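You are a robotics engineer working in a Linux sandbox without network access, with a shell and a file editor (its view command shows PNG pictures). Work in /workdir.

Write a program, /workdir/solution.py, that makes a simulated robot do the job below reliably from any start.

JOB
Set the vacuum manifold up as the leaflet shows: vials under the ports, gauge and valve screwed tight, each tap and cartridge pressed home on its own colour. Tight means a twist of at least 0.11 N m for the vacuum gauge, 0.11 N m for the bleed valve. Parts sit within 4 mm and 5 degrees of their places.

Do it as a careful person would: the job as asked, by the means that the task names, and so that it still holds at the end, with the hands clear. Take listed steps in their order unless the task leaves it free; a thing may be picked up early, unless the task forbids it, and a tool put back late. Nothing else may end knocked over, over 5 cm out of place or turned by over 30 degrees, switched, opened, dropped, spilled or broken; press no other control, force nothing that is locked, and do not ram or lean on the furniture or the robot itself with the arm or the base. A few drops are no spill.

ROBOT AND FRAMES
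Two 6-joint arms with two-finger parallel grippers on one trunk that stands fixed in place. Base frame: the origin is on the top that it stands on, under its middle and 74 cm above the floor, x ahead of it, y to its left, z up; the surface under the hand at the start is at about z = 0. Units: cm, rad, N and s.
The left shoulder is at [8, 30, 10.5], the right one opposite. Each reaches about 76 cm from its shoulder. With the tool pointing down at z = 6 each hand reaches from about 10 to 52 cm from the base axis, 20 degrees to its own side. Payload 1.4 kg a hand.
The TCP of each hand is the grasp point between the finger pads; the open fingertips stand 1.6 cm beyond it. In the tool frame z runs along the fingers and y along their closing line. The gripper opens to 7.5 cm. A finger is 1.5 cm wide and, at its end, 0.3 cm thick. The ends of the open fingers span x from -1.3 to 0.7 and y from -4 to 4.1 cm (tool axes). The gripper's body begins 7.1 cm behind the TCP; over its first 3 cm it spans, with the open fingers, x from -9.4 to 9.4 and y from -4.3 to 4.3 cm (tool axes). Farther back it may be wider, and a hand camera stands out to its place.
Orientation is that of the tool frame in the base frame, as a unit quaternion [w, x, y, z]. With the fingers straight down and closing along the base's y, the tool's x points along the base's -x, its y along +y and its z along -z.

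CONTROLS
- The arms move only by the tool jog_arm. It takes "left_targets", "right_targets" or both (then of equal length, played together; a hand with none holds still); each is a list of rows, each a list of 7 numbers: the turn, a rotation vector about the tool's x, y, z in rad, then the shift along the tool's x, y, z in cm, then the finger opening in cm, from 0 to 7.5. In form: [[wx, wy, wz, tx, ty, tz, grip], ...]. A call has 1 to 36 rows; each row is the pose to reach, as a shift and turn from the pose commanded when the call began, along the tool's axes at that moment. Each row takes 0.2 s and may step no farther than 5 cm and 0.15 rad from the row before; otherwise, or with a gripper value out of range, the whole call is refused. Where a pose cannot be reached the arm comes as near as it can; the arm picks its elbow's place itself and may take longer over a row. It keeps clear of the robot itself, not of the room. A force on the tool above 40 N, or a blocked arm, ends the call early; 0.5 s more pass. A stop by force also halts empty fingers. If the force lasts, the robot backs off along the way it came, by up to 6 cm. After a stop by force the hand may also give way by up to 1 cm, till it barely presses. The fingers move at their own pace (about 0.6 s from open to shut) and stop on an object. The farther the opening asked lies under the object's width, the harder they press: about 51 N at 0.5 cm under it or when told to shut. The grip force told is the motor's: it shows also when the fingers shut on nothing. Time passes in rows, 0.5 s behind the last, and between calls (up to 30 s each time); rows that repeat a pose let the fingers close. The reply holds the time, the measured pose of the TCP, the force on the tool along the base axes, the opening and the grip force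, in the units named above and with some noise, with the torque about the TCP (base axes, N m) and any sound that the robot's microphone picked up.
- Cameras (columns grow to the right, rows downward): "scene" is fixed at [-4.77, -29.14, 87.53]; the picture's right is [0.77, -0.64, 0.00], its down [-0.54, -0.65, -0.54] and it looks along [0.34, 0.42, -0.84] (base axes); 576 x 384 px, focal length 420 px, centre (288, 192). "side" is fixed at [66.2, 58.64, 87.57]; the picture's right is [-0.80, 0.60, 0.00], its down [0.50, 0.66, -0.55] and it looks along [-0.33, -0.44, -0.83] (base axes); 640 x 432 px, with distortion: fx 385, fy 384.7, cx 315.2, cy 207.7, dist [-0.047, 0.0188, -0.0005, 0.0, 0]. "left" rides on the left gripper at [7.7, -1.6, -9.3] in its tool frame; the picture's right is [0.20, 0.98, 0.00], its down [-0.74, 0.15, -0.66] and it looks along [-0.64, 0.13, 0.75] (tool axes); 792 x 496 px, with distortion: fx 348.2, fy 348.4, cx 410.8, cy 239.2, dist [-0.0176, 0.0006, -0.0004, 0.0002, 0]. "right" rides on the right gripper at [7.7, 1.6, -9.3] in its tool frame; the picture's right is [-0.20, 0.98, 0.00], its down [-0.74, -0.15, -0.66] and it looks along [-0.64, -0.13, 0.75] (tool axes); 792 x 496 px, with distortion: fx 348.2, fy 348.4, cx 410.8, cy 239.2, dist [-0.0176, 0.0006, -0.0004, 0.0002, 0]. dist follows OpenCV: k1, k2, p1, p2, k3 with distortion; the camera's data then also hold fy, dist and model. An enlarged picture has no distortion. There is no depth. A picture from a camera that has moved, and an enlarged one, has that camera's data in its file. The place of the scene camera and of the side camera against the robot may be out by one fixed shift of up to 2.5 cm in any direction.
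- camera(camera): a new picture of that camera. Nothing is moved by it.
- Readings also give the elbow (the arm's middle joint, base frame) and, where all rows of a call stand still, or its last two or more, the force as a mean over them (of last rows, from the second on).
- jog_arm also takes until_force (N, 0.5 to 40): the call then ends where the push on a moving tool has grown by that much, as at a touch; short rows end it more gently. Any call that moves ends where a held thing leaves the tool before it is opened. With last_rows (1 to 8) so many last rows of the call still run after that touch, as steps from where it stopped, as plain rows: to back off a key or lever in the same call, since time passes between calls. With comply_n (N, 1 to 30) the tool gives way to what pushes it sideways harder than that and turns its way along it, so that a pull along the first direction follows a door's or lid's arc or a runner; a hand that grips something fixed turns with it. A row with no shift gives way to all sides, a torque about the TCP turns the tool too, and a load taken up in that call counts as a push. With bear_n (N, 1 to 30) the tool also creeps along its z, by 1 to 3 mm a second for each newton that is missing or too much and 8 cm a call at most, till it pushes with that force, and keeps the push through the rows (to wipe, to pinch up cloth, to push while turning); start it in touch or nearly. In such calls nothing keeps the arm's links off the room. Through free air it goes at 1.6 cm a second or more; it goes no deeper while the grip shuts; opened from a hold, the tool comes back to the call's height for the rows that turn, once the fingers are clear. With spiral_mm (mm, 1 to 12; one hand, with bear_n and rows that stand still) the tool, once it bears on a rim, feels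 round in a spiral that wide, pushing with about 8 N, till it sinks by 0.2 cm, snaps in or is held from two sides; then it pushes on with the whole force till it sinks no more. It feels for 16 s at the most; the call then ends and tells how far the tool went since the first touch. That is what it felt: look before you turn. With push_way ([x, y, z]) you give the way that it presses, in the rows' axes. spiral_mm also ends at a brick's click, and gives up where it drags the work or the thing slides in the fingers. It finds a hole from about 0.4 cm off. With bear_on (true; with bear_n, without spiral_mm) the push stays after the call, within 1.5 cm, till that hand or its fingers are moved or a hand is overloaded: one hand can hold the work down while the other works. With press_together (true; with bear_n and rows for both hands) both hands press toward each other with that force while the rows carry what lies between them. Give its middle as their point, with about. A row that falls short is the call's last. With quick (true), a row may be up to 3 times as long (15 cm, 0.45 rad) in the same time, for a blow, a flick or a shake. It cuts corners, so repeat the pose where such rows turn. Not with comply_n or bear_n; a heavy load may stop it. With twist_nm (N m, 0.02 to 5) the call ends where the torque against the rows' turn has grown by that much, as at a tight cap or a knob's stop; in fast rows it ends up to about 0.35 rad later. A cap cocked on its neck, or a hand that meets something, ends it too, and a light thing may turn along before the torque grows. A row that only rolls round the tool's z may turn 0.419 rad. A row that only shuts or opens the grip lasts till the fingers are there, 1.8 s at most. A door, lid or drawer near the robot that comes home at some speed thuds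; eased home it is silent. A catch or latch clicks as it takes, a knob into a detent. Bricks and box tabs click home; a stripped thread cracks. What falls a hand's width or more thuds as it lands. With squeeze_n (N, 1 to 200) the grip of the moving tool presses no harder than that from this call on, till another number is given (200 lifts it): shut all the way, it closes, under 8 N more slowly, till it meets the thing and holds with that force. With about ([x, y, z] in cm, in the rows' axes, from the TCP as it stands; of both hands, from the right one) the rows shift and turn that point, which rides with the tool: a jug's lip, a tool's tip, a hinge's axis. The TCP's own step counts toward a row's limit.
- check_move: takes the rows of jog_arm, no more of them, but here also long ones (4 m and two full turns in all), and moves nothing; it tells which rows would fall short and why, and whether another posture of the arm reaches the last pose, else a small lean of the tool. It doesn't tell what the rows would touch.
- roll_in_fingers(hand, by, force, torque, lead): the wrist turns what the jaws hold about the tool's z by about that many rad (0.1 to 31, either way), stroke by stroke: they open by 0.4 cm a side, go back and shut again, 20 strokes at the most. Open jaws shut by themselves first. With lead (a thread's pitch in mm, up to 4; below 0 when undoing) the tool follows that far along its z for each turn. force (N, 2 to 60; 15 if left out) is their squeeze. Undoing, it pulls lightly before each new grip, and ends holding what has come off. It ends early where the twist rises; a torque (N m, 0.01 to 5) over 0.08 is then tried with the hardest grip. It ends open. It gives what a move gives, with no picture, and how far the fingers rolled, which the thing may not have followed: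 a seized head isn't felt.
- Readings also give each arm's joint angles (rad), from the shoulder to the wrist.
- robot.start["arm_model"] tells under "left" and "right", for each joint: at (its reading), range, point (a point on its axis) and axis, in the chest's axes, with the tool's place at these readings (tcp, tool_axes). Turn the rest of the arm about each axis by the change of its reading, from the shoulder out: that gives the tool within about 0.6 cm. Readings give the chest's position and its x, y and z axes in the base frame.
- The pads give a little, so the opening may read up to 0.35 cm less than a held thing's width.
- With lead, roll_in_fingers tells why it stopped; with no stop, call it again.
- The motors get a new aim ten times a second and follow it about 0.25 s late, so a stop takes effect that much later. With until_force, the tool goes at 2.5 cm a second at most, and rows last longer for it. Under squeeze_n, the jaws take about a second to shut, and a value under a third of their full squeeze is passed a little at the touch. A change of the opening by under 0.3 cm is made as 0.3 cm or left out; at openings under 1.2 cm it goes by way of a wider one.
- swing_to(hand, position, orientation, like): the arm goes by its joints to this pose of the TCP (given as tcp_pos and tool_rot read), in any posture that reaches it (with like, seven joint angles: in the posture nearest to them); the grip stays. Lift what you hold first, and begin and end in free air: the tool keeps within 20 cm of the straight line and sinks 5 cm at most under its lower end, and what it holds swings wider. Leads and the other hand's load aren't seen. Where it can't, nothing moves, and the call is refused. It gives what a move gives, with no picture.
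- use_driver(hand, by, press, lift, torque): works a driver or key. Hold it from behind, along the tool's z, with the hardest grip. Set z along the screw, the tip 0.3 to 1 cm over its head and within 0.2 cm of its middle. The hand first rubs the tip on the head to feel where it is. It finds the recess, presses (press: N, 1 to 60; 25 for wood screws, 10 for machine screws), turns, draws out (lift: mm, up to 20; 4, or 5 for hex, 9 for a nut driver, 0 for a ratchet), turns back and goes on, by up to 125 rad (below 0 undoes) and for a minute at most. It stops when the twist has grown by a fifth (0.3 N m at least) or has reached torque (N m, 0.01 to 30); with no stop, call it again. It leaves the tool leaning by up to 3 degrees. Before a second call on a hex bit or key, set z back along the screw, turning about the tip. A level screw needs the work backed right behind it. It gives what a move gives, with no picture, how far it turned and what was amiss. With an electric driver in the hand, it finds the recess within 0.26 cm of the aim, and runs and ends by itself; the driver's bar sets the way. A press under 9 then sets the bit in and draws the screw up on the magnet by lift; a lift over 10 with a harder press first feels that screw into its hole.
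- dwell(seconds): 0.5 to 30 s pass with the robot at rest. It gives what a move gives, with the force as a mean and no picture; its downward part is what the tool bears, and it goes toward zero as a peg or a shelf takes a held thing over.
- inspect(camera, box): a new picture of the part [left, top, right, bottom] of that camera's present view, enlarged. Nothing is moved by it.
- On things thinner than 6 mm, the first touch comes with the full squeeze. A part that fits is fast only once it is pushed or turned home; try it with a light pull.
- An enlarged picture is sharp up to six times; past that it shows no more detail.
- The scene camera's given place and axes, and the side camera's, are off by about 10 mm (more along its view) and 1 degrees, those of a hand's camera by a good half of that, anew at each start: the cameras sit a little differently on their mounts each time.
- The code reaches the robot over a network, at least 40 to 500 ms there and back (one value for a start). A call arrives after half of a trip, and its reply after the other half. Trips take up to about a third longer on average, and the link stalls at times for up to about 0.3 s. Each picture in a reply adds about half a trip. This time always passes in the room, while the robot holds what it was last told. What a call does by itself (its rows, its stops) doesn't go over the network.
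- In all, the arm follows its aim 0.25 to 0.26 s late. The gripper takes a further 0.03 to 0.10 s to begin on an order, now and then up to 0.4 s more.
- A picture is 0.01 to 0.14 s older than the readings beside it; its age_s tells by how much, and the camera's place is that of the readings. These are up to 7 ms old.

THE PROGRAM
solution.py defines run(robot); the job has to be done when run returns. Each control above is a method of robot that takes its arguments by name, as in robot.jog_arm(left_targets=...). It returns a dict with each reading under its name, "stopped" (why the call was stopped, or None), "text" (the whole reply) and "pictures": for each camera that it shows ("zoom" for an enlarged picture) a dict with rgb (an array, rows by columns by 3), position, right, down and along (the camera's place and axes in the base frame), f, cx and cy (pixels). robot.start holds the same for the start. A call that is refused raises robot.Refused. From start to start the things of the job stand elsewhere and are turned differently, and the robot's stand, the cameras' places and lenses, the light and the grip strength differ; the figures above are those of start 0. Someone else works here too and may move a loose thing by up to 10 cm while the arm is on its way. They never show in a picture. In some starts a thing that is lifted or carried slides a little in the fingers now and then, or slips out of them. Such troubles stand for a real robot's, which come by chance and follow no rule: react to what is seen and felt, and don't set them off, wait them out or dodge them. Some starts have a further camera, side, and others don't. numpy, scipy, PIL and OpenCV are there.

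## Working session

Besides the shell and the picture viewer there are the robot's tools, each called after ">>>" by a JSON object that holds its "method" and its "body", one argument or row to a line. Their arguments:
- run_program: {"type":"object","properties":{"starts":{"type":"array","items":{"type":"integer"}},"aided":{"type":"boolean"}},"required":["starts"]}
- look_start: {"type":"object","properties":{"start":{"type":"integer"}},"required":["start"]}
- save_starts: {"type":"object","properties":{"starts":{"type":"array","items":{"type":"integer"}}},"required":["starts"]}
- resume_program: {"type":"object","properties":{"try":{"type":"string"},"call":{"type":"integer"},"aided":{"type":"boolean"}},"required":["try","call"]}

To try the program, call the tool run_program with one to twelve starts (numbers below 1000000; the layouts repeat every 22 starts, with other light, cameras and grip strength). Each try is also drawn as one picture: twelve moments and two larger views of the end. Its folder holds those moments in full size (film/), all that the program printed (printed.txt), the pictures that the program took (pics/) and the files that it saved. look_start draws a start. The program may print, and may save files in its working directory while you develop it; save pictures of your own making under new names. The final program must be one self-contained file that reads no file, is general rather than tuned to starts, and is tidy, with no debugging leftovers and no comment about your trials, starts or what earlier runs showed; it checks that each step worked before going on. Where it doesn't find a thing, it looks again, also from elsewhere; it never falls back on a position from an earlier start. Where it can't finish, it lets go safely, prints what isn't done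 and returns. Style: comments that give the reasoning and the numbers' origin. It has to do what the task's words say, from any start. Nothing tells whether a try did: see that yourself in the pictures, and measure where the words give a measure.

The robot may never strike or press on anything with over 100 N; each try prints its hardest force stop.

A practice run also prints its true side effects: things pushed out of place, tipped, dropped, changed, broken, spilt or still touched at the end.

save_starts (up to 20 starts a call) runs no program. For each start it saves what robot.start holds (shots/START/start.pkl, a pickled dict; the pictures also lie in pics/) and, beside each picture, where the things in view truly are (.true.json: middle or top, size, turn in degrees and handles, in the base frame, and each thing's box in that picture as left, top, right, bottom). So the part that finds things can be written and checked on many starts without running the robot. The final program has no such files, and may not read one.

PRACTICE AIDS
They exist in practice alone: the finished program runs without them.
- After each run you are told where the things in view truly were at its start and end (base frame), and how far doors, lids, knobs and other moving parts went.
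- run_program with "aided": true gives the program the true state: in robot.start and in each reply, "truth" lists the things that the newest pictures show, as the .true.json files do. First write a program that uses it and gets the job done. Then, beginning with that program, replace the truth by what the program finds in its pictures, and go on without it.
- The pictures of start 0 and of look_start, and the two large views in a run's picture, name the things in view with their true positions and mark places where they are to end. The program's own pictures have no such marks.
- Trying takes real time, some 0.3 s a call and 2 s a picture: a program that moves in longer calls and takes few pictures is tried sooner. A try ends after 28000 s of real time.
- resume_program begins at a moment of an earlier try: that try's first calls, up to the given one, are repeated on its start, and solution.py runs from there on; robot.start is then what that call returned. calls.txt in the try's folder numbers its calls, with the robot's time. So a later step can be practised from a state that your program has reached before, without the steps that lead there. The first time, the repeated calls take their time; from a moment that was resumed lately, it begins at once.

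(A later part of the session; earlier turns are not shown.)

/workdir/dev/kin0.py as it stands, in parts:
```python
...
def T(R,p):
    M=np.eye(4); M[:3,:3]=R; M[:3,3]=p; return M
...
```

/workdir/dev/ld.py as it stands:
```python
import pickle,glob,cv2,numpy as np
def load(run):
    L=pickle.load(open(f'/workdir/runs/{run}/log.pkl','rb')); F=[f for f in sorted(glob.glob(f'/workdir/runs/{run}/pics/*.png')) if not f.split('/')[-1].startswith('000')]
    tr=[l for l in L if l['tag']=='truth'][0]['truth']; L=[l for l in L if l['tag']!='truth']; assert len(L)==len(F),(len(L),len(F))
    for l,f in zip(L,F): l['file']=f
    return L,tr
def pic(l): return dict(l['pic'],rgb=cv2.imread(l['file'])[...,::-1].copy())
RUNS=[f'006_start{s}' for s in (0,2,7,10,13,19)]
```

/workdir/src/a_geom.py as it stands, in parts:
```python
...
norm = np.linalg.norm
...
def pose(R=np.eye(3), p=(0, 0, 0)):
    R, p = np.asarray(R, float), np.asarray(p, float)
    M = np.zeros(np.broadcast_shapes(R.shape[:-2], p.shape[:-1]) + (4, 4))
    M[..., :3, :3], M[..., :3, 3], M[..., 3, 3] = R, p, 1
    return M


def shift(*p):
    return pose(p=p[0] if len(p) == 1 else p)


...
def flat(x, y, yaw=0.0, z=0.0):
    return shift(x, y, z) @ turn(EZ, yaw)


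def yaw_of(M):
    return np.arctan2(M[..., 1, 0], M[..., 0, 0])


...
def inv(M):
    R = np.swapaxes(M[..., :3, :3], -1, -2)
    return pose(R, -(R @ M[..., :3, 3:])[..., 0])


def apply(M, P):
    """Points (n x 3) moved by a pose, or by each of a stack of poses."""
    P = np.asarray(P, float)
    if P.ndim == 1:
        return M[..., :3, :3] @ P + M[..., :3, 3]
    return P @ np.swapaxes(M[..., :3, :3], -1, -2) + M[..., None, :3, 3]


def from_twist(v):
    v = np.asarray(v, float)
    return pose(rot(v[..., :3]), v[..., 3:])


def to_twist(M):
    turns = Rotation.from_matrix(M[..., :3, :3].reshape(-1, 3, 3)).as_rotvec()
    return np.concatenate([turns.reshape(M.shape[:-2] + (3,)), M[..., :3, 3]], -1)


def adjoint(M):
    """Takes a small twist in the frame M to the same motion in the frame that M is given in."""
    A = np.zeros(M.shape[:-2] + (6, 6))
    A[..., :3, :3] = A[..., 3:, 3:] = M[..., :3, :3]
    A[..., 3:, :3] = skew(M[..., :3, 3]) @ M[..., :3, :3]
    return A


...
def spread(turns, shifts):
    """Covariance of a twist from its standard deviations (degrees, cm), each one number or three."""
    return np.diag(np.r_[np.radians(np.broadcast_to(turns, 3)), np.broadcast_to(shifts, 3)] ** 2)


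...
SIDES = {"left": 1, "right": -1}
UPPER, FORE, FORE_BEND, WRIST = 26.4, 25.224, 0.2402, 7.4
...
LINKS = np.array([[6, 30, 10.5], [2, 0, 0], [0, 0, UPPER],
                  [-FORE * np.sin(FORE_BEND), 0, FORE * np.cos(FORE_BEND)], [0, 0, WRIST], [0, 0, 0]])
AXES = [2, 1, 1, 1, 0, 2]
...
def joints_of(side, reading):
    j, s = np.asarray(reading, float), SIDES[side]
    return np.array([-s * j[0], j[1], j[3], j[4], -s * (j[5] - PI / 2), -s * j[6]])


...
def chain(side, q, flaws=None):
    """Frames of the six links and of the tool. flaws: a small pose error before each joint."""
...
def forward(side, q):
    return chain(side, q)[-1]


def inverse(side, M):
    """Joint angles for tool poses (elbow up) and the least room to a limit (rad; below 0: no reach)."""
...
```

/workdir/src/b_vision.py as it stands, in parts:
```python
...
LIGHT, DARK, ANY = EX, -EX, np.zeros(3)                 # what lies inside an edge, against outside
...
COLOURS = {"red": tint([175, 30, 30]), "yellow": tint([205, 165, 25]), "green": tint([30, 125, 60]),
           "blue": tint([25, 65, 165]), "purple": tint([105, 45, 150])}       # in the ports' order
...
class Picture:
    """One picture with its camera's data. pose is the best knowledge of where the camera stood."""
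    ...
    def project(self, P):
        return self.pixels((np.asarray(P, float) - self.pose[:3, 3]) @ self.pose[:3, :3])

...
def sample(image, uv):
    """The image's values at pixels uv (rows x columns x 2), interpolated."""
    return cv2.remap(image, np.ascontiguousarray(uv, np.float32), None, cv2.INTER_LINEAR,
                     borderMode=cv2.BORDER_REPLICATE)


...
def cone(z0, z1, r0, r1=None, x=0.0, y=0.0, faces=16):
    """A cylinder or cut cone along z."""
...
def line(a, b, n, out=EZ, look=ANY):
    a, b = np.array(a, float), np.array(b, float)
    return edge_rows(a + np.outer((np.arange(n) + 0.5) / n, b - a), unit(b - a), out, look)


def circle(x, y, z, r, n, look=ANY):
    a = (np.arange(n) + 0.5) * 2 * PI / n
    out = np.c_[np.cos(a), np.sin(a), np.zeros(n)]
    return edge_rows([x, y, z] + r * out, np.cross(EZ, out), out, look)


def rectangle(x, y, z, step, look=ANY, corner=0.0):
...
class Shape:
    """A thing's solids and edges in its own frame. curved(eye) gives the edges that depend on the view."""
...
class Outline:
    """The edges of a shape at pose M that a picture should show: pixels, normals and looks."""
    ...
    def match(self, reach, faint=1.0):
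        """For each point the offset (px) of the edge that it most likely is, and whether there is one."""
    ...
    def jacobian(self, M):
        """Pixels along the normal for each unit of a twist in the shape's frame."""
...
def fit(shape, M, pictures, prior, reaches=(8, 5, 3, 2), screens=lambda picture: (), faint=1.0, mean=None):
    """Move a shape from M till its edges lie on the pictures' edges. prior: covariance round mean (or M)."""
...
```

View /workdir/v/a.png

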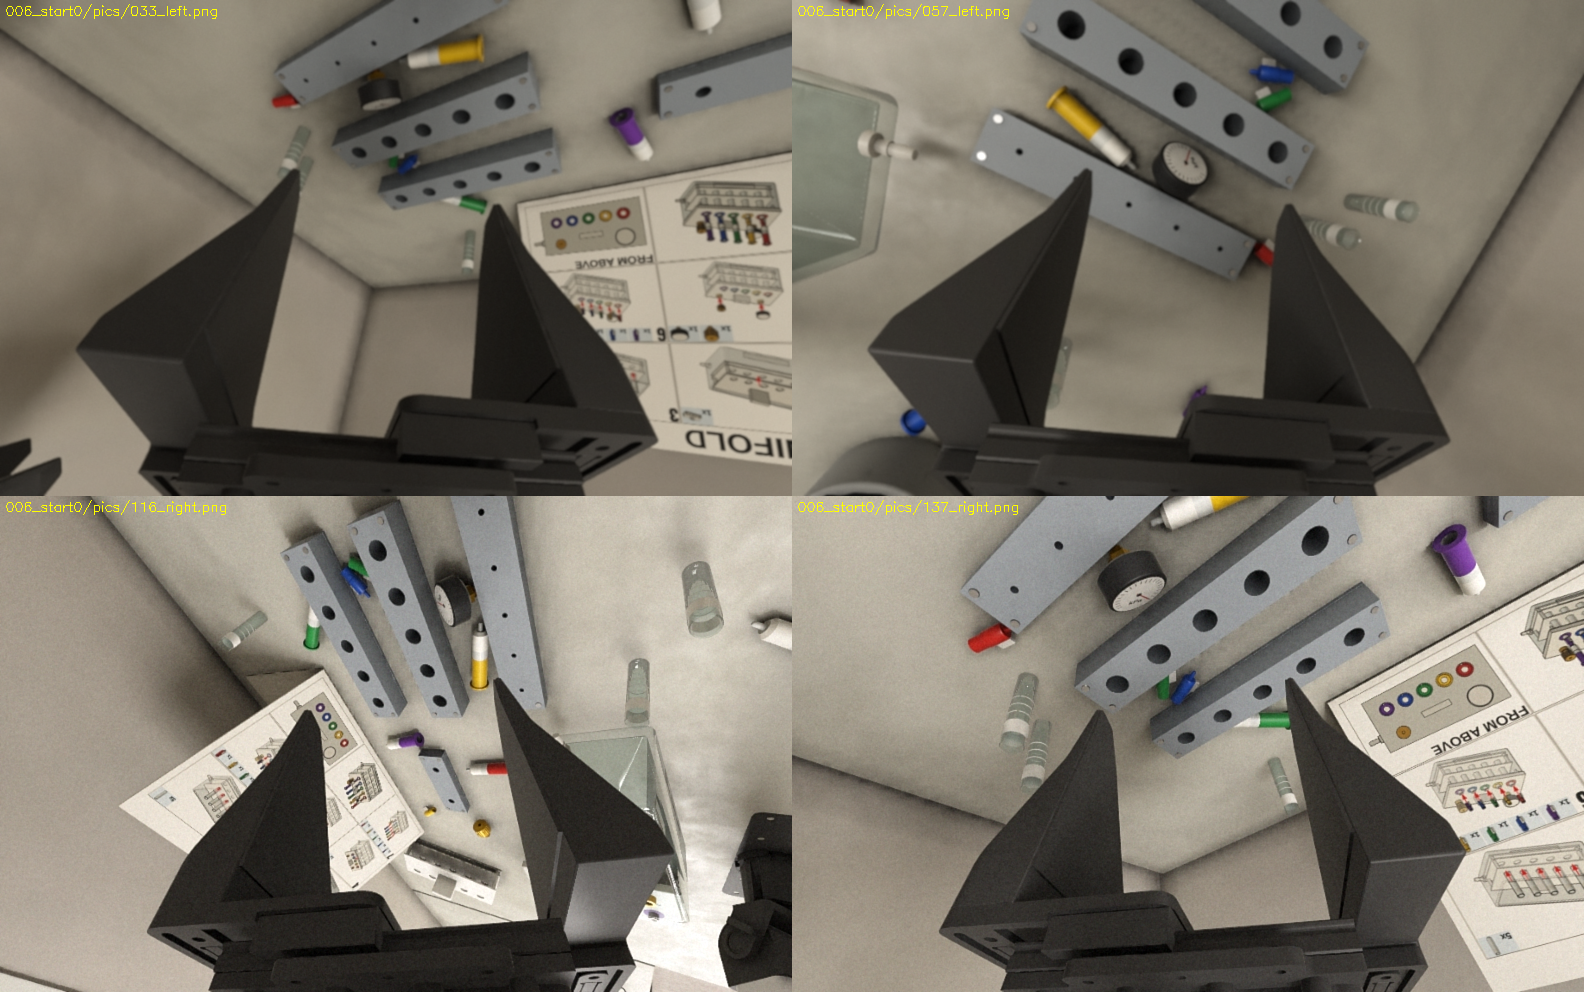

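View /workdir/v/b.png

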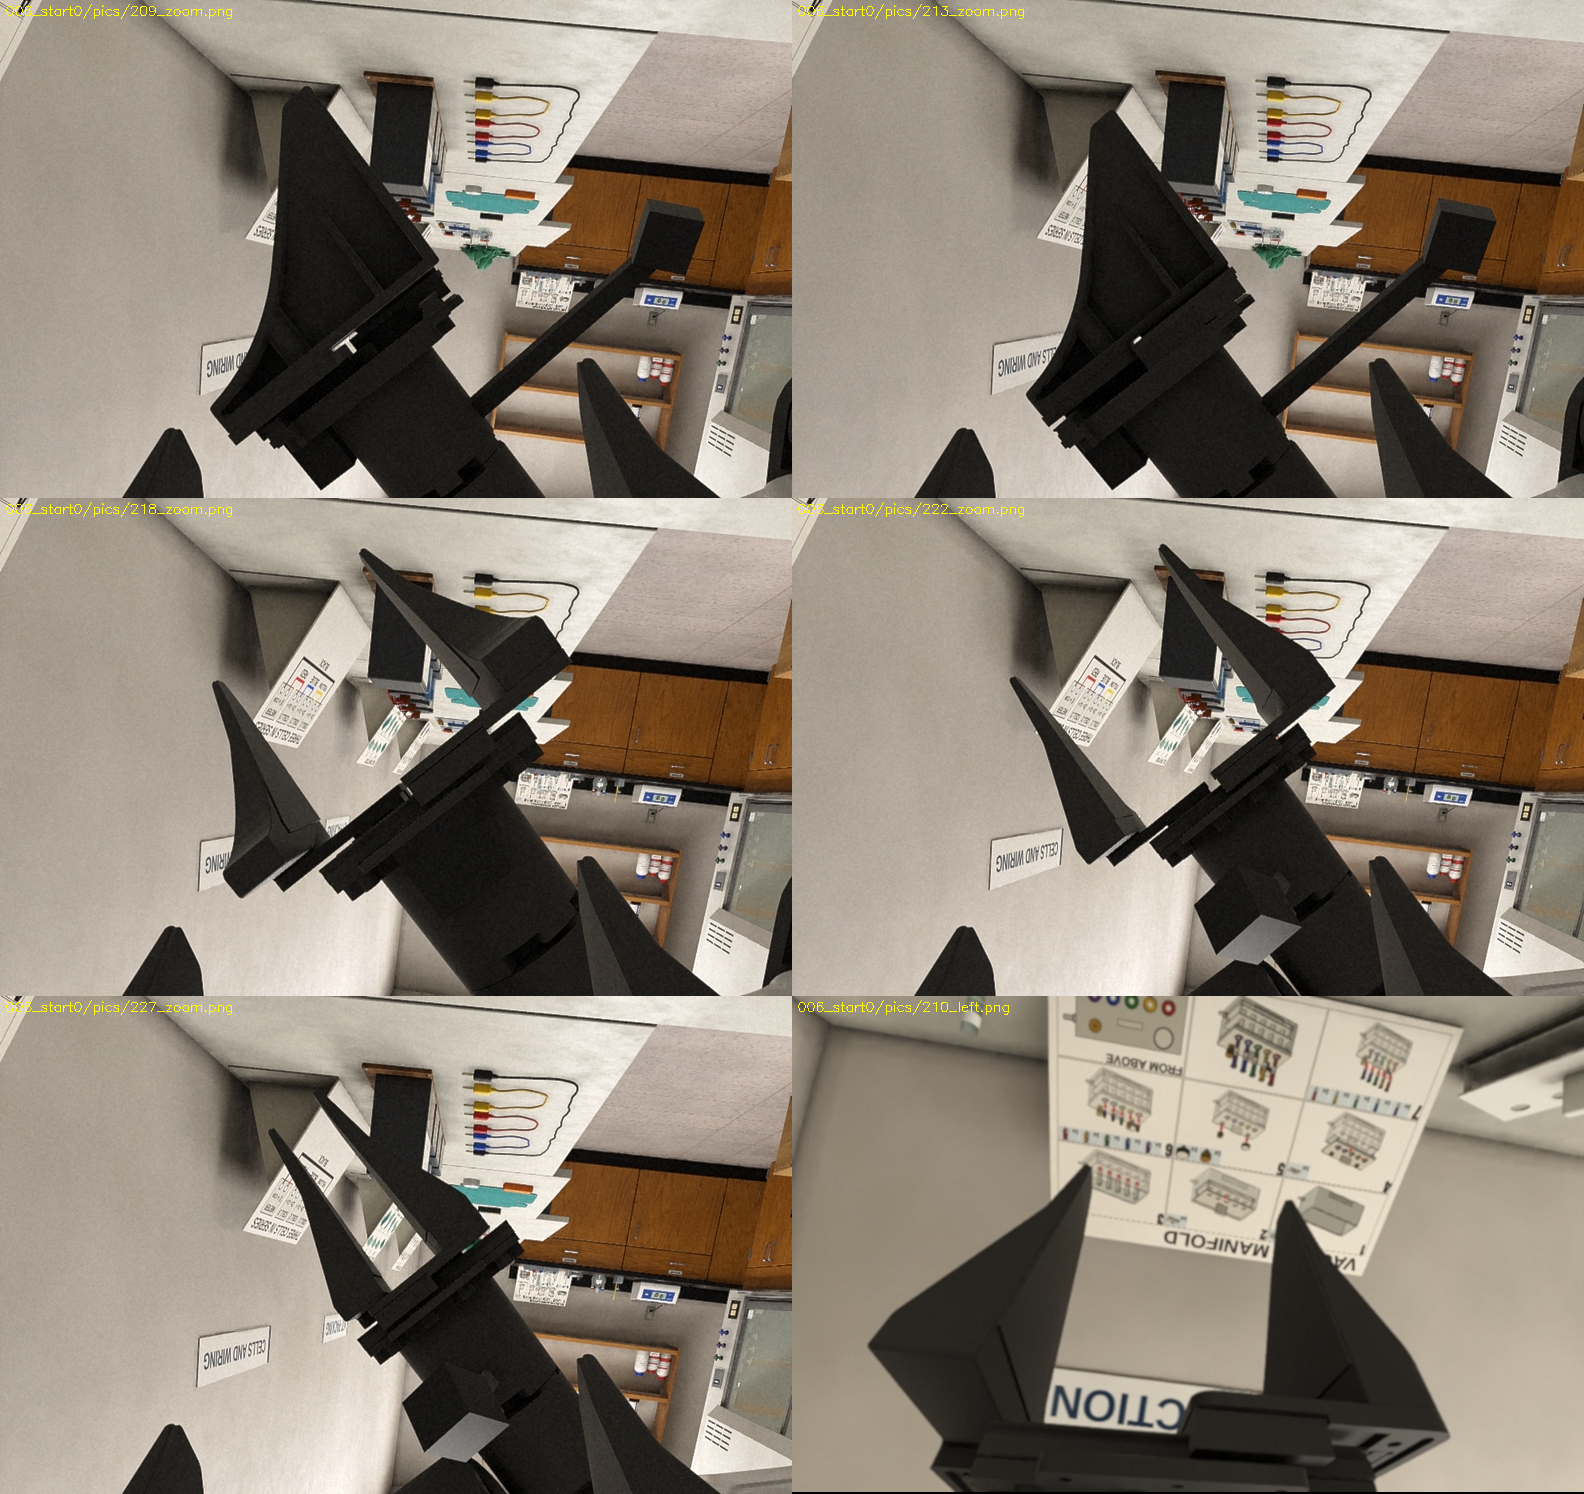

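```bash
cd /workdir/dev; cat > k1.py <<'E'
import sys; sys.path.insert(0,'../src')
from b_vision import *
from ld import *
def jac(side,q):
    F=chain(side,q); p=F[-1][:3,3]
    return np.array([np.r_[np.cross(F[j][:3,a],p-F[j][:3,3])/100,F[j][:3,a]] for j,a in enumerate(AXES)]).T
for r in RUNS[:4]:
  L,tr=load(r)
  for side in SIDES:
    E=[];Tq=[];Q=[]
    for l in L:
        if l['side']!=side or l['zoom'] or l['tag']=='hand': continue
        q=joints_of(side,l['r'][side+'_joint angles']); w=np.r_[l['r'][side+'_wrist_force'],l['r'][side+'_torque']]
        E.append(l['cmd']-q); Tq.append(jac(side,q).T@w); Q.append(q)
    E=np.array(E);Tq=np.array(Tq)
    o=[]
    for j in range(6):
        A=np.c_[E[:,j],np.ones(len(E))]; x=np.linalg.lstsq(A,Tq[:,j],rcond=None)[0]; o.append('%.1f(%.2f,%.2f)'%(x[0],x[1],(A@x-Tq[:,j]).std()))
    print(r,side,o)
    if r==RUNS[0] and side=='left': print((E*1000).round().astype(int)[:24].T)
E
python3 k1.py
```

```text
006_start0 left ['-10.2(0.02,0.71)', '29.6(0.06,0.58)', '-100.2(-0.02,0.61)', '27.9(0.20,1.03)', '3.9(0.04,0.27)', '-2.1(-0.03,0.23)']
[[ -8  13  -5  -3  -3   6   3   7   0  -1   4  -4   8  10   8  -6  -2  -1
   -1   0   9   4   7   0]
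 [ 12  -3  -6  10  18  19 -10   9  13  13 -10 -10  -8   5  -3 -11  18  15
   11 -24 -13   9  -6   4]
 [ 11  14  15 -19 -28   5  11  11 -11  15  12  11 -16 -20 -18  14 -25 -15
  -18  21  10  13  13 -17]
 [  8  10 -19  -9  -8 -12 -17   8 -12 -16   8 -13  11  -9  -8   8 -10  10
   17 -28 -20 -15  13  19]
 [-13  22 -17 -20  -1   5  16 -19  11 -21  14 -20  18  15  19 -20   9 -21
  -19 -15  27  20 -19 -16]
 [-16  -7  12  12  -8  11  15  11 -13  15  17   6  17  20  14  16 -12   8
  -17  10   1 -16 -13 -14]]
006_start0 right ['-47.5(-0.01,0.77)', '23.1(0.15,0.70)', '-107.6(0.18,0.88)', '32.6(0.39,1.16)', '1.0(0.01,0.31)', '-5.7(0.00,0.25)']
006_start2 left ['-22.7(0.10,0.45)', '41.1(0.16,0.47)', '-110.4(0.20,0.93)', '33.7(0.25,1.16)', '8.6(-0.02,0.30)', '-3.4(-0.05,0.20)']
006_start2 right ['-17.2(0.04,0.68)', '19.7(0.05,0.52)', '-83.5(-0.00,1.06)', '14.9(0.30,0.97)', '-0.2(-0.05,0.24)', '-3.8(-0.01,0.19)']
006_start7 left ['-61.1(-0.07,0.54)', '26.9(0.03,0.47)', '-106.8(0.01,0.56)', '22.9(0.17,1.00)', '-3.2(-0.03,0.23)', '-5.4(0.02,0.17)']
006_start7 right ['-33.4(-0.10,0.75)', '31.9(0.15,0.59)', '-116.1(-0.29,0.58)', '46.4(-0.01,0.93)', '-4.7(0.01,0.23)', '-3.3(0.01,0.20)']
006_start10 left ['-20.0(-0.02,0.52)', '20.1(0.15,0.56)', '-94.5(0.01,0.82)', '6.4(0.26,1.03)', '4.9(-0.02,0.21)', '-4.1(0.05,0.19)']
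006_start10 right ['-0.4(-0.12,0.61)', '25.5(0.01,0.68)', '-101.4(-0.03,0.82)', '28.8(0.09,1.11)', '-1.5(0.06,0.19)', '-1.6(-0.02,0.22)']
```

```bash
cd /workdir; rm -f v/*.png; cd dev; python3 -c "
from ld import *
ims=[]
for r in RUNS:
    L,tr=load(r)
    for l in L:
        if l['zoom'] and 'tap' in l['tag']:
            im=cv2.imread(l['file'])[98:398,246:546]; ims.append(im)
ims=ims[:24]
cv2.imwrite('../v/a.png',np.vstack([np.hstack(ims[i:i+6]) for i in range(0,len(ims)//6*6,6)]))
"
```

```text
(no output)
```

View /workdir/v/a.png

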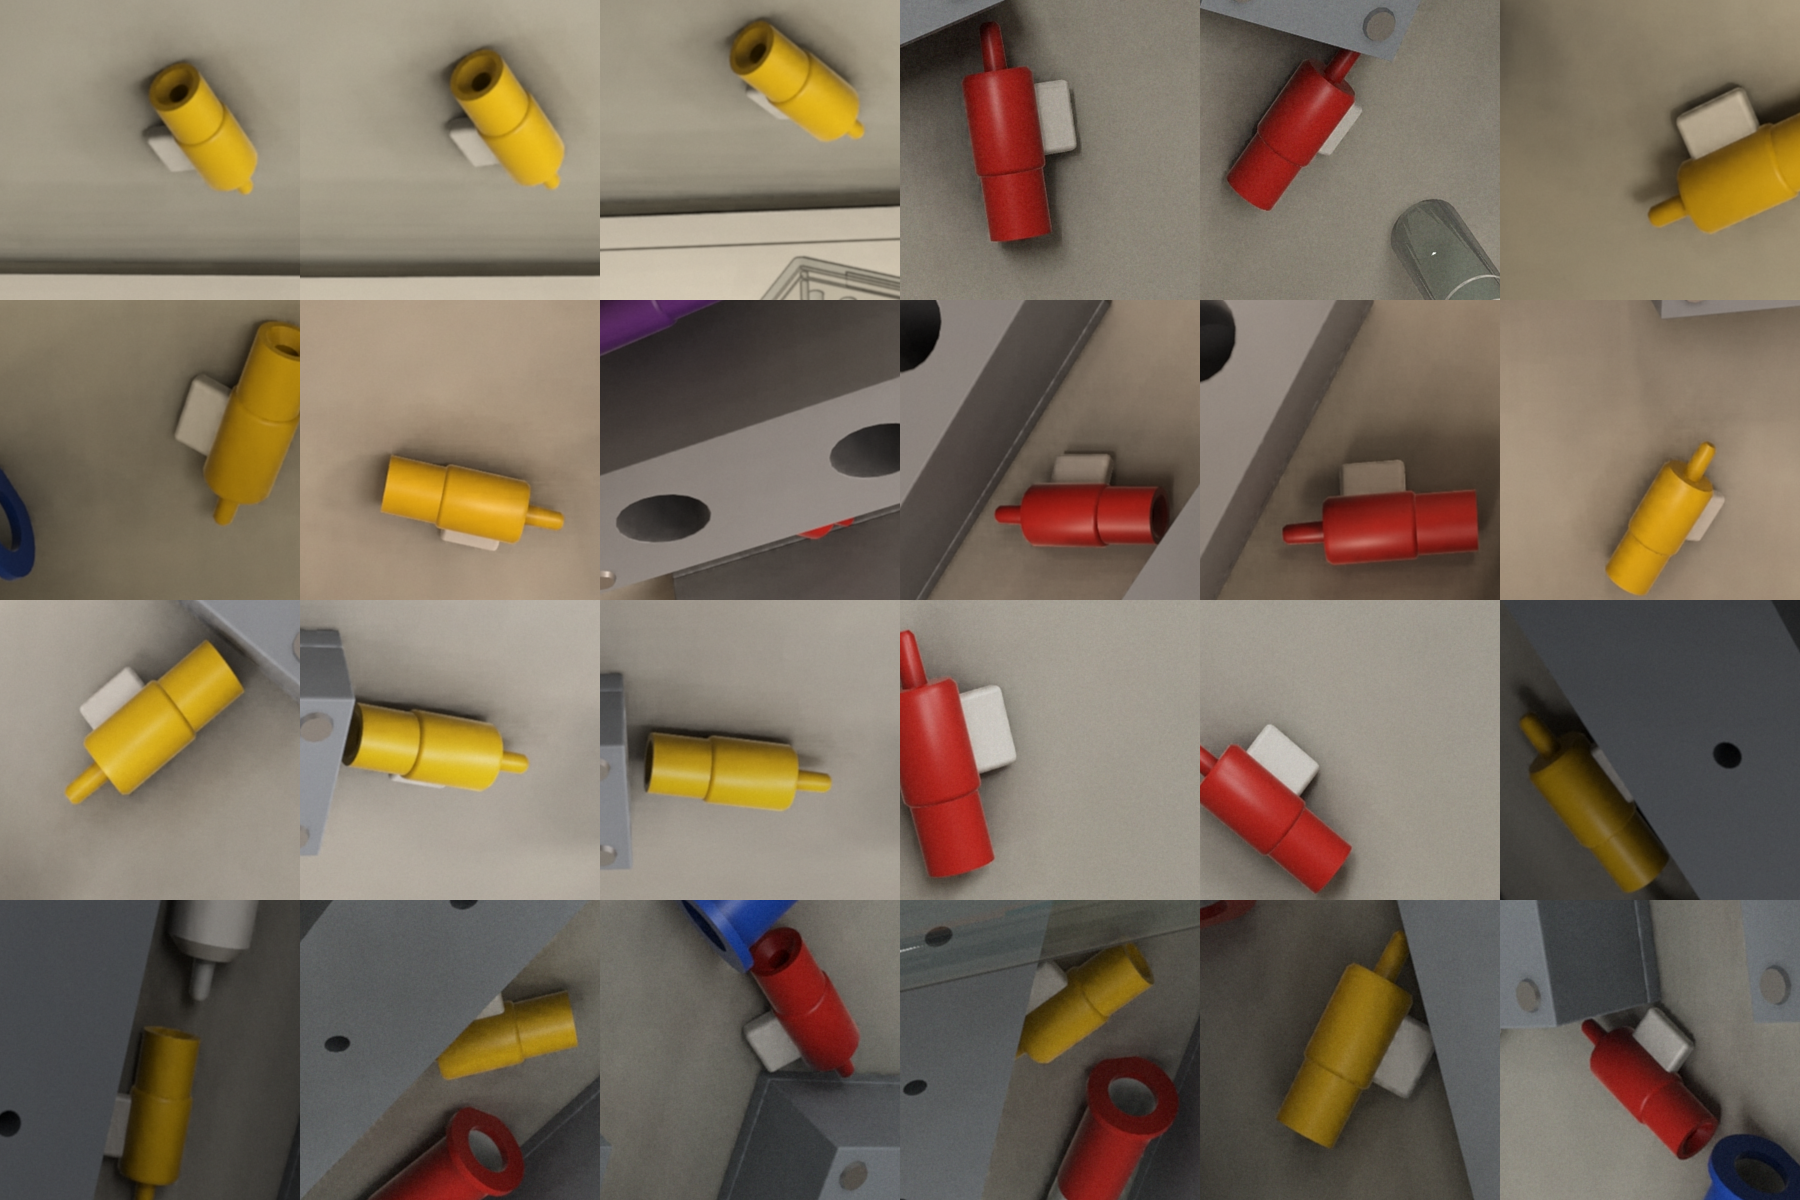

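```bash
cd /workdir; cat dev/m2.py | head -70; python3 - <<'E'
import pickle,numpy as np
s=pickle.load(open('/workdir/shots/3/start.pkl','rb'))
print({k:v for k,v in s['pictures']['left'].items() if k!='rgb'})
print(s['left_tcp_pos'],s['left_tool_rot'],s['left_joint angles'],s['chest position'],s['chest axes'])
import sys; sys.path.insert(0,'/workdir/src')
from b_vision import *
for n in range(6):
    s=pickle.load(open(f'/workdir/shots/{n}/start.pkl','rb'))
    for side in SIDES:
        w=s[side+'_tool_rot']; M=pose(Rotation.from_quat(w[1:]+w[:1]).as_matrix(),s[side+'_tcp_pos']); p=Picture(s['pictures'][side])
        print(n,side,to_twist(inv(M)@p.pose).round(4),to_twist(inv(forward(side,joints_of(side,s[side+'_joint angles'])))@M).round(3),p.f,p.centre)
E
```

```text
import json,sys,pickle
from vis0 import *
from scipy.optimize import least_squares
np.set_printoptions(precision=3,suppress=True,linewidth=150)
HUE=[0,23,66,112,138]
def blobs(rgb):
    g=rgb.astype(np.float32); m=np.median(g.reshape(-1,3),0); g=np.clip(g*m.mean()/m,0,255).astype(np.uint8)
    h=cv2.cvtColor(cv2.GaussianBlur(g,(0,0),1),cv2.COLOR_RGB2HSV).astype(int); out=[]
    for k,H in enumerate(HUE):
        d=np.abs((h[...,0]-H+90)%180-90)
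        n,l,st,c=cv2.connectedComponentsWithStats(((d<[8,9,16,11,13][k])&(h[...,1]>110)&(h[...,2]>45)).astype(np.uint8))
        out.append([(st[i,0]+st[i,2]/2-.5,st[i,1]+st[i,3]/2-.5) for i in range(1,n) if st[i,4]>60])
    return out
def circ(c,r,n=40):
    a=np.arange(n)*2*np.pi/n; return np.c_[c[0]+r*np.cos(a),c[1]+r*np.sin(a),np.full(n,c[2])],np.c_[-np.sin(a),np.cos(a),0*a]
def seg(a,b,n):
    t=np.linspace(.05,.95,n)[:,None]; a=np.array(a);b=np.array(b); return a+(b-a)*t,np.tile((b-a)/np.linalg.norm(b-a),(n,1))
G0=dict(dx=3.825,py=-2.446,rr=1.397,bx=7.248,by=3.188,bz=1.0,br=1.007,bi=0.586,pz=0.8,pr=0.65,ph=0.19,wy=5.72)
def model(g):
    E=[]
    for k in range(5):
        x=(k-2)*g['dx']; E+=[circ([x,g['py'],0],g['rr']),circ([x,g['py'],g['pz']],g['ph'],12)]
    for s in(-1,1): E+=[circ([s*g['bx'],g['by'],g['bz']],g['br'],30),circ([s*g['bx'],g['by'],g['bz']],g['bi'],16)]
    a,b=11.25,g['wy']; c=[[-a,-b,0],[a,-b,0],[a,b,0],[-a,b,0]]
    E+=[seg(c[i],c[(i+1)%4],24) for i in range(4)]
    return np.vstack([e[0] for e in E]),np.vstack([e[1] for e in E]),np.concatenate([[i]*len(e[0]) for i,e in enumerate(E)])
def search(cam,lab,CO,P,D,rad):
    uv=cam.pc(ap(CO,P)); t=cam.pc(ap(CO,P+0.01*D))-uv; n=np.c_[-t[:,1],t[:,0]]; n/=np.linalg.norm(n,axis=1)[:,None]
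    s=np.arange(-rad-1,rad+1.01,0.5); v=bil(lab,uv[:,None]+s[None,:,None]*n[:,None])
    g=np.linalg.norm(v[:,4:]-v[:,:-4],axis=2); s=s[2:-2]
    i=np.argmax((g*np.exp(-.5*(s/rad)**2))[:,1:-1],1)+1; k=np.arange(len(P)); a,b,c=g[k,i-1],g[k,i],g[k,i+1]
    ok=(b>=a)&(b>=c)&(b>7)&(uv[:,0]>3)&(uv[:,1]>3)&(uv[:,0]<lab.shape[1]-4)&(uv[:,1]<lab.shape[0]-4)&((v[:,:,0].min(1)>12)|(v[:,:,0].max(1)>0)&(v[:,[0,-1],0].min(1)>12))
    o=s[i]+0.25*(a-c)/np.minimum(a-2*b+c,-1e-6)
    return uv+n*o[:,None],n,ok
def fit(cam,lab,CO,g,rads=(6,4,3,2)):
    P,D,I=model(g)
    for rad in rads:
        m,n,ok=search(cam,lab,CO,P,D,rad)
        if rad>4: ok&=(I<10)&(I%2==0)|(I>=14)
        r=least_squares(lambda x:((cam.pc(ap(CO@se3(x),P[ok]))-m[ok])*n[ok]).sum(1),np.zeros(6),loss='cauchy',f_scale=rad/4,max_nfev=15); CO=CO@se3(r.x)
    return CO,(m,n,ok),np.mean(np.abs(r.fun)<0.6)*ok.mean()
if __name__=='__main__':
  V=[]
  for s in (1,23,45):
    log=pickle.load(open(f'../runs/005_start{s}/log.pkl','rb'))
    O=T(Rz(np.radians(143)),[24.4,44.35,2.4])
    for l in log:
        if l['side']!='left': continue
        cam=Cam(l['pic']); B=blobs(cam.rgb); R3=np.array([[(k-2)*3.8,-2.4,0] for k in range(5)]); CO=inv(cam.M)@O
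        uv=cam.pc(ap(CO,R3)); best=None
        for k in range(5):
            for b in B[k]:
                sh=np.array(b)-uv[k]; m=[(j,min(B[j],key=lambda c:np.linalg.norm(c-uv[j]-sh))) for j in range(5) if B[j]]
                m=[(j,c) for j,c in m if np.linalg.norm(c-uv[j]-sh)<15]
                if np.linalg.norm(sh)<90 and (best is None or len(m)>len(best)): best=m
        if best is None or len(best)<4: continue
        J=[j for j,c in best]; U=np.array([c for j,c in best])
        x=least_squares(lambda x:np.r_[(cam.pc(ap(se3(x)@CO,R3[J]))-U).ravel()/2,x[:3]/0.06,x[3:]/1],np.zeros(6)).x
        lab=cv2.cvtColor(cv2.GaussianBlur(cam.rgb.astype(np.float32)/255,(0,0),0.7),cv2.COLOR_RGB2Lab)
        CO,ms,sc=fit(cam,lab,se3(x)@CO,G0); cam.rgb=None
        V.append(dict(s=s,cam=cam,lab=lab.astype(np.float16),CO=CO,ms=ms,sc=sc,r=l['r'],cmd=l['cmd']))
  g=dict(G0); keys=list(g)
  for it in range(4):
    print(len(V),np.percentile([v['sc'] for v in V],[10,50,90]))
    H=np.zeros((len(keys),)*2); b=np.zeros(len(keys)); P=model(g)[0]; dP=[model({**g,k:g[k]+1e-4})[0] for k in keys]
    for v in V:
        m,n,ok=v['ms']; f=lambda C,P:((v['cam'].pc(ap(C,P[ok]))-m[ok])*n[ok]).sum(1)
        r=f(v['CO'],P); w=1/np.sqrt(1+(r/0.6)**2)
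        A=np.array([(f(v['CO']@se3(e*1e-4),P)-r)/1e-4 for e in np.eye(6)]).T*w[:,None]; Bm=np.array([(f(v['CO'],d)-r)/1e-4 for d in dP]).T*w[:,None]
        Bm=Bm-A@np.linalg.lstsq(A,Bm,rcond=None)[0]; H+=Bm.T@Bm; b+=Bm.T@(r*w)
{'position': array([32.06, 27.98, 20.88]), 'right': array([-0.2084,  0.978 , -0.0098]), 'down': array([0.7437, 0.165 , 0.6477]), 'along': array([ 0.6351,  0.1277, -0.7618]), 'f': 348.2, 'cx': 410.8, 'cy': 239.2, 'fy': 348.4, 'dist': array([-0.0176,  0.0006, -0.0004,  0.0002,  0.    ]), 'model': 'radial', 'age_s': 0.039}
[39.76, 29.49, 11.45] [-0.005, -0.003, 1.0, -0.006] [0.007, 0.438, 0.0, 1.333, 1.381, 1.559, 0.012] [-0.0, 0.02, 10.5] [[1.0, 0.0, 0.0], [0.0, 1.0, 0.0], [0.0, 0.0, 1.0]]
0 left [-0.5999 -0.4875  1.3043  7.712  -1.557  -9.3499] [ 0.     0.    -0.001 -0.007 -0.044  0.026] 348.2 [410.8 239.2]
0 right [-0.5153 -0.6305  1.6905  7.7447  1.696  -9.228 ] [-0.    -0.002 -0.    -0.028  0.004 -0.037] 348.2 [410.8 239.2]
1 left [-0.5998 -0.4892  1.3027  7.7588 -1.5707 -9.3363] [ 0.     0.001 -0.001 -0.002 -0.013  0.04 ] 348.2 [410.8 239.2]
1 right [-0.5144 -0.6315  1.6877  7.8262  1.607  -9.2496] [ 0.001 -0.002  0.001 -0.035  0.005  0.014] 348.2 [410.8 239.2]
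2 left [-0.6016 -0.4852  1.305   7.7857 -1.5774 -9.3579] [ 0.001 -0.003 -0.001 -0.024 -0.018 -0.025] 348.2 [410.8 239.2]
2 right [-0.5171 -0.6303  1.6898  7.8532  1.6027 -9.2388] [ 0.002 -0.001 -0.001 -0.045 -0.036 -0.023] 348.2 [410.8 239.2]
3 left [-0.5998 -0.4886  1.304   7.8031 -1.5761 -9.334 ] [ 0.    -0.001 -0.001 -0.011 -0.025 -0.014] 348.2 [410.8 239.2]
3 right [-0.5156 -0.6323  1.6902  7.8322  1.5516 -9.2456] [ 0.    -0.001 -0.001 -0.045  0.004  0.016] 348.2 [410.8 239.2]
4 left [-0.5976 -0.4878  1.3019  7.7621 -1.5679 -9.3521] [-0.001  0.     0.001  0.004  0.024  0.02 ] 348.2 [410.8 239.2]
4 right [-0.5164 -0.6325  1.6898  7.8143  1.6281 -9.2075] [ 0.003  0.001  0.001  0.036 -0.029 -0.005] 348.2 [410.8 239.2]
5 left [-0.6012 -0.4876  1.3038  7.756  -1.6475 -9.3484] [ 0.    -0.003  0.    -0.012 -0.014 -0.036] 348.2 [410.8 239.2]
5 right [-0.5171 -0.6301  1.6887  7.6494  1.5432 -9.2737] [ 0.    -0.004  0.003 -0.03  -0.005 -0.039] 348.2 [410.8 239.2]
```

```bash
cd /workdir; cat > src/d_calib.py <<'E'
from c_shapes import *  #dev


# ======================================================================================
# Self-calibration. The readings come from the motors, so the hand is degrees and
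# millimetres off them. Every sighting of a thing ties the arm's flaws to that thing's
# pose; least squares over all sightings gives both.
# ======================================================================================

# The hand cameras as the pictures' data place them on the tool.
MOUNTS = {"left": from_twist([-0.600, -0.488, 1.3035, 7.77, -1.59, -9.345]),
          "right": from_twist([-0.516, -0.631, 1.6895, 7.79, 1.60, -9.24])}


def flaw_spread():
    """How far each flaw may be: a joint's zero by degrees, the stand by 1 cm, the links very little."""
    out = [np.r_[np.radians([1, 1, 2.5]), 0.7, 0.7, 0.7]]
    out += [np.r_[np.radians(np.where(np.arange(3) == axis, 2.5, 0.25)), 0.1, 0.1, 0.1] for axis in AXES[1:]]
    return np.concatenate(out + [np.r_[np.radians([0.6] * 3), 0.5, 0.5, 0.5], np.full(3, 0.015)])


class ArmModel:
    """One arm as it really is. x: a twist before each joint, one of the camera, the sag of three joints."""

    SPREAD = flaw_spread()

    def __init__(self, side):
        self.side = side
        self.set(np.zeros(len(self.SPREAD)))

    def set(self, x):
        self.x = x
        self.flaws = from_twist(x[:36].reshape(6, 6))
        self.mount = MOUNTS[self.side] @ from_twist(x[36:42])

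    @staticmethod
    def weight(q):
        """The lever of the hand's weight about shoulder, elbow and wrist, as a share of its largest."""
        lean = np.sin(np.cumsum(q[..., 1:4], -1)) * [UPPER, FORE, 15]
        return np.cumsum(lean[..., ::-1], -1)[..., ::-1] / [66, 40, 15]

    def frames(self, q):
        q = np.array(q, float)
        q[..., 1:4] += self.x[42:] * self.weight(q)
        return chain(self.side, q, self.flaws)

    def tool(self, q):
        return self.frames(q)[-1]

    def camera(self, q):
        return self.tool(q) @ self.mount

    def solve(self, M, rounds=3):
        """Joint readings at which the tool truly is at M, and the room to the limits."""
        q, room = inverse(self.side, M)
        for _ in range(rounds):
            q, room = inverse(self.side, forward(self.side, q) @ inv(self.tool(q)) @ M)
        return q, room

    def camera_jacobian(self, q):
        """The camera's pose, and its motion (a twist in the base frame) for each unit of x."""
        F = self.frames(q)
        camera = F[-1] @ self.mount
        before = [np.broadcast_to(np.eye(4), camera.shape)] + F[:5]
        parts = [adjoint(M @ shift(LINKS[j] * [1, SIDES[self.side], 1]) @ self.flaws[j]) for j, M in enumerate(before)]
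        sag = np.stack([parts[j][..., 1] for j in (1, 2, 3)], -1) * self.weight(q)[..., None, :]
        return camera, np.concatenate(parts + [adjoint(camera), sag], -1)


class Mark:
    """A thing for as long as it stands still. level: how well it is known to stand upright on the bench."""

    def __init__(self, M, level=None):
        self.pose, self.first, self.level = M, M, level

    def prior(self):
        if self.level is None:
            return self.first, np.linalg.inv(spread(20, 10))
        tilt, height, z = self.level
        return flat(*self.pose[:2, 3], yaw_of(self.pose), z), np.linalg.inv(spread([tilt, tilt, 60], [30, 30, height]))


class Survey:
    """Both arms' flaws and the marks' poses, from all sightings so far."""

    # What the model cannot explain of a hand's pose: play in the gears and the readings' grain.
    PLAY = spread(0.12, 0.04)

    def __init__(self):
        self.arms = {side: ArmModel(side) for side in SIDES}
        self.size = len(ArmModel.SPREAD)
        self.sightings = {side: [] for side in SIDES}
        self.finger_sightings = {side: [] for side in SIDES}
        self.marks = []
        self.covariance = np.diag(np.tile(ArmModel.SPREAD ** 2, 2))

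    def add(self, picture, mark, result):
        """result: the fit of the mark's shape to that picture alone."""
        seen = inv(picture.pose) @ result.pose
        A = adjoint(inv(self.arms[picture.side].mount @ seen))
        play = np.linalg.inv(A @ self.PLAY @ A.T)
        weight = result.info - result.info @ np.linalg.solve(result.info + play, result.info)
        self.sightings[picture.side].append((picture.q, mark, seen, weight))
        if mark not in self.marks:
            self.marks.append(mark)

    def add_fingers(self, picture, result):
        self.finger_sightings[picture.side].append((inv(picture.pose) @ result.pose, result.info))

    def columns(self, side):
        return np.arange(self.size) + self.size * list(SIDES).index(side)

    def solve(self, rounds=2):
        n = 2 * self.size
        for _ in range(rounds):
            H, g = np.zeros((n + 6 * len(self.marks),) * 2), np.zeros(n + 6 * len(self.marks))

            def take(columns, J, W, error):
                # A sighting that is far out is most likely a false one: it counts the less for it.
                W = W / (1 + error @ W @ error / 30)
                H[np.ix_(columns, columns)] += J.T @ W @ J
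                g[columns] -= J.T @ W @ error

            for k, mark in enumerate(self.marks):
                mean, W = mark.prior()
                at = slice(n + 6 * k, n + 6 * k + 6)
                H[at, at] += W
                g[at] -= W @ to_twist(inv(mean) @ mark.pose)
            for side, arm in self.arms.items():
                own = self.columns(side)
                H[own, own] += ArmModel.SPREAD ** -2
                g[own] -= arm.x * ArmModel.SPREAD ** -2
                for seen, W in self.finger_sightings[side]:
                    take(own[36:42], -adjoint(arm.mount), W, to_twist(inv(arm.mount @ seen)))
                if self.sightings[side]:
                    q, marks, seen, weights = zip(*self.sightings[side])
                    cameras, J = arm.camera_jacobian(np.array(q))
                    poses = np.array([m.pose for m in marks])
                    errors, J = to_twist(inv(cameras @ np.array(seen)) @ poses), -adjoint(inv(poses)) @ J
                    for i, mark in enumerate(marks):
                        take(np.r_[own, n + 6 * self.marks.index(mark) + np.arange(6)], np.c_[J[i], np.eye(6)],
                             weights[i], errors[i])
            self.covariance = np.linalg.inv(H)
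            step = self.covariance @ g
            for side, arm in self.arms.items():
                arm.set(arm.x + step[self.columns(side)])
            for k, mark in enumerate(self.marks):
                mark.pose = mark.pose @ from_twist(step[n + 6 * k:n + 6 * k + 6])

    def doubt(self, picture, M, mark=None):
        """Covariance (in its own frame) of where a thing at M shows in a hand's picture."""
        arm = self.arms[picture.side]
        J, columns = -adjoint(inv(M)) @ arm.camera_jacobian(picture.q)[1], self.columns(picture.side)
        first = 2 * self.size + 6 * (self.marks.index(mark) if mark in self.marks else len(self.covariance))
        if first < len(self.covariance):
            J, columns = np.c_[J, np.eye(6)], np.r_[columns, first + np.arange(6)]
        A = adjoint(inv(M) @ arm.tool(picture.q))
        return J @ self.covariance[np.ix_(columns, columns)] @ J.T + A @ self.PLAY @ A.T

    def update(self, picture):
        """Give a hand's picture the camera pose that the present calibration tells."""
        if picture.q is None:
            picture.q = inverse(picture.side, picture.given @ inv(MOUNTS[picture.side]))[0]
        picture.pose = self.arms[picture.side].camera(picture.q)
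        return picture
E
cat > src/c_shapes.py <<'E'
from b_vision import *  #dev
E
cat > dev/dv.py <<'E'
import sys,pickle,time; sys.path.insert(0,'/workdir/src'); sys.path.insert(0,'/workdir/dev')
from d_calib import *
from ld import *
np.set_printoptions(precision=3,suppress=True,linewidth=170)
def P_(l):
    p=Picture(pic(l)); p.side=l['side']; p.opening=l['r'].get(l['side']+'_opening'); p.tag=l['tag']; p.zoom=l['zoom']; p.file=l.get('file'); return p
def draw(p,items,size=600,pad=25,centre=None,scale=None,gain=1):
    O=[Outline(p,s,M) for s,M in items]; uv=np.vstack([o.uv for o in O]+[np.zeros((0,2))])
    if centre is None:
        if not len(uv): uv=np.array([[0,0],p.size])
        centre=(uv.min(0)+uv.max(0))/2; scale=size/((uv.max(0)-uv.min(0)).max()+pad)
    A=np.array([[scale,0,size/2-scale*centre[0]],[0,scale,size/2-scale*centre[1]]])
    im=cv2.warpAffine(np.clip(p.rgb[...,::-1]*float(gain),0,255).astype(np.uint8),A,(size,size),flags=cv2.INTER_CUBIC)
    for o in O:
        off,ok=o.match(2) if len(o.uv) else ([],[])
        for u,k,f in zip(o.uv,ok,off):
            cv2.circle(im,tuple(((u*scale+A[:,2])*16).round().astype(int).tolist()),18,(0,255,0) if k and abs(f)<1 else (255,0,255),-1,cv2.LINE_AA,4)
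    return im
def sheet(ims,cols,name='a'):
    ims=list(ims); ims+=[ims[0]*0]*(-len(ims)%cols)
    cv2.imwrite(f'/workdir/v/{name}.png',np.vstack([np.hstack(ims[i:i+cols]) for i in range(0,len(ims),cols)]))
def ortho(p,M,x,y,res=25,grid=1):
    X,Y=np.meshgrid(np.arange(x[0],x[1],1/res),np.arange(y[1],y[0],-1/res))
    im=sample(np.ascontiguousarray(p.rgb[...,::-1]),p.project(apply(M,np.stack([X,Y,0*X],-1).reshape(-1,3))).reshape(X.shape+(2,)))
    for k in range(int(np.ceil(x[0])),int(x[1])+1,grid):
        u=int((k-x[0])*res); cv2.line(im,(u,0),(u,8),(0,255,255)); 
        if k%2==0: cv2.putText(im,str(k),(u-6,20),0,0.35,(0,255,255))
        for j in range(int(np.ceil(y[0])),int(y[1])+1,grid): cv2.circle(im,(u,int((y[1]-j)*res)),1,(0,0,255) if k*j==0 else (0,255,255),-1)
    for k in range(int(np.ceil(y[0])),int(y[1])+1,grid):
        if k%2==0: cv2.putText(im,str(k),(2,int((y[1]-k)*res)+4),0,0.35,(0,255,255))
    return im
def tune(make,g,views,keys=None,its=4,reach=2,faint=1.0,screens=lambda p:(),verbose=True):
    """views: list of [pictures, pose, prior]; refines the numbers g of a shape"""
    keys=list(g) if keys is None else keys; g=dict(g)
    for it in range(its):
        H=np.eye(len(keys))*1e-1; b=np.zeros(len(keys)); sh=make(**g); sh2=[make(**{**g,k:g[k]+1e-3}) for k in keys]; sc=[]
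        for v in views:
            f=fit(sh,v[1],v[0],v[2],(reach*1.5,reach),screens,faint,mean=v[3] if len(v)>3 else None); v[1]=M=f.pose; sc.append(f.score); A=[];B=[];R=[]
            for p in v[0]:
                eye=apply(inv(M),p.pose[:3,3]); allr=lambda s:(s.edges if s.curved is None else np.vstack([s.edges,s.curved(eye)]))
                o=Outline(p,sh,M,screens(p))
                if len(o.points)<4: continue
                E=allr(sh); idx=norm(E[None,:,:6]-o.rows[:,None,:6],axis=2).argmin(1); r,ok=o.match(reach,faint); w=ok/(1+(r/(reach/3))**2); J=o.jacobian(M)
                D=[allr(s) for s in sh2]
                A.append(J*w[:,None]); R.append(r*w); B.append(np.array([((d[idx,:3]-E[idx,:3])/1e-3*J[:,3:]).sum(1) if len(d)==len(E) else 0*r for d in D]).T*w[:,None])
            if not A: continue
            A,B,R=np.vstack(A),np.vstack(B),np.concatenate(R); K=np.linalg.inv(A.T@A+2.25*np.linalg.inv(v[2]))
            H+=B.T@B-B.T@A@K@A.T@B; b+=B.T@R
        d=np.clip(np.linalg.solve(H,b),-.15,.15)
        for k,x in zip(keys,d): g[k]=round(float(g[k]+x),3)
    if verbose: print('score',np.percentile(sc,[10,50,90]),{k:(g[k],round(float(s),3)) for k,s in zip(keys,np.sqrt(np.diag(np.linalg.inv(H))))})
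    return g
E
cat > dev/g1.py <<'E'
from dv import *
import m2
from vis0 import Cam
V=pickle.load(open('V2.pkl','rb'))
def cover(dx=3.8,py=-2.43,rr=1.39,bx=7.2,by=3.17,bz=1.0,br=1.0,bi=.58,pz=.8,ph=.19,wx=11.25,wy=5.7):
    E=[rectangle((-wx,wx),(-wy,wy),0,0.8,corner=.6)]
    for k,c in enumerate(COLOURS.values()): E+=[circle((k-2)*dx,py,0,rr,28,c),circle((k-2)*dx,py,pz,ph,8,DARK)]
    for s in(-1,1): E+=[circle(s*bx,by,bz,br,24),circle(s*bx,by,bz,bi,12,DARK)]
    return Shape([cone(0,pz,.65,x=(k-2)*dx,y=py) for k in range(5)],E)
if __name__=='__main__':
  out={}
  for r in RUNS:
    L,tr=load(r); S=Survey(); t=tr['manifold cover']; mk=Mark(flat(*t['centre'][:2],np.radians(t['yaw']),3.6),(0.05,0.3,3.6)); ps=[]
    for l in L:
        if l['zoom'] or 'cover' not in l['tag']: continue
        v=[v for v in V if v['s']==r and np.allclose(v['cmd'],l['cmd'])]
        if not v: continue
        p=S.update(P_(l)); f=fit(cover(),p.pose@v[0]['CO'],[p],spread(5,3),(3,2,2)); S.add(p,mk,f); ps.append((p,f.score))
    S.solve(8); E=np.array([to_twist(inv(S.arms[s].camera(q)@seen)@m.pose) for s in SIDES for q,m,seen,W in S.sightings[s]])
    print(r,len(ps),np.mean([s for p,s in ps]).round(2),np.degrees(E[:,:3].std(0)),E[:,3:].std(0),S.arms['left'].x[42:])
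    out[r]=(S,mk)
  pickle.dump(out,open('S1.pkl','wb'))
  r=RUNS[0]; S,mk=out[r]; L,tr=load(r); ps=[S.update(P_(l)) for l in L if l['tag']=='cal blocks' and l['side']=='left']
  sheet([ortho(p,flat(40,0,0,4.4),(-16,16),(-24,24),18) for p in ps[3:6]],3)
E
cd dev; rm -f ../v/*.png; time python3 g1.py
```

```text
006_start0 10 0.7 [0.259 0.241 0.141] [0.056 0.045 0.034] [ 0.007 -0.008 -0.002]
006_start2 18 0.74 [0.404 0.211 0.175] [0.035 0.052 0.048] [0.009 0.003 0.007]
006_start7 7 0.81 [0.198 0.234 0.153] [0.023 0.023 0.024] [-0.001  0.003  0.011]
006_start10 10 0.72 [0.285 0.443 0.233] [0.064 0.033 0.063] [-0.007 -0.009 -0.006]
006_start13 14 0.71 [0.407 0.314 0.144] [0.025 0.04  0.053] [-0.003 -0.007  0.011]
006_start19 13 0.82 [0.295 0.249 0.187] [0.036 0.028 0.078] [0.001 0.005 0.015]
real	0m3.578s
user	0m3.080s
sys	0m0.303s
```

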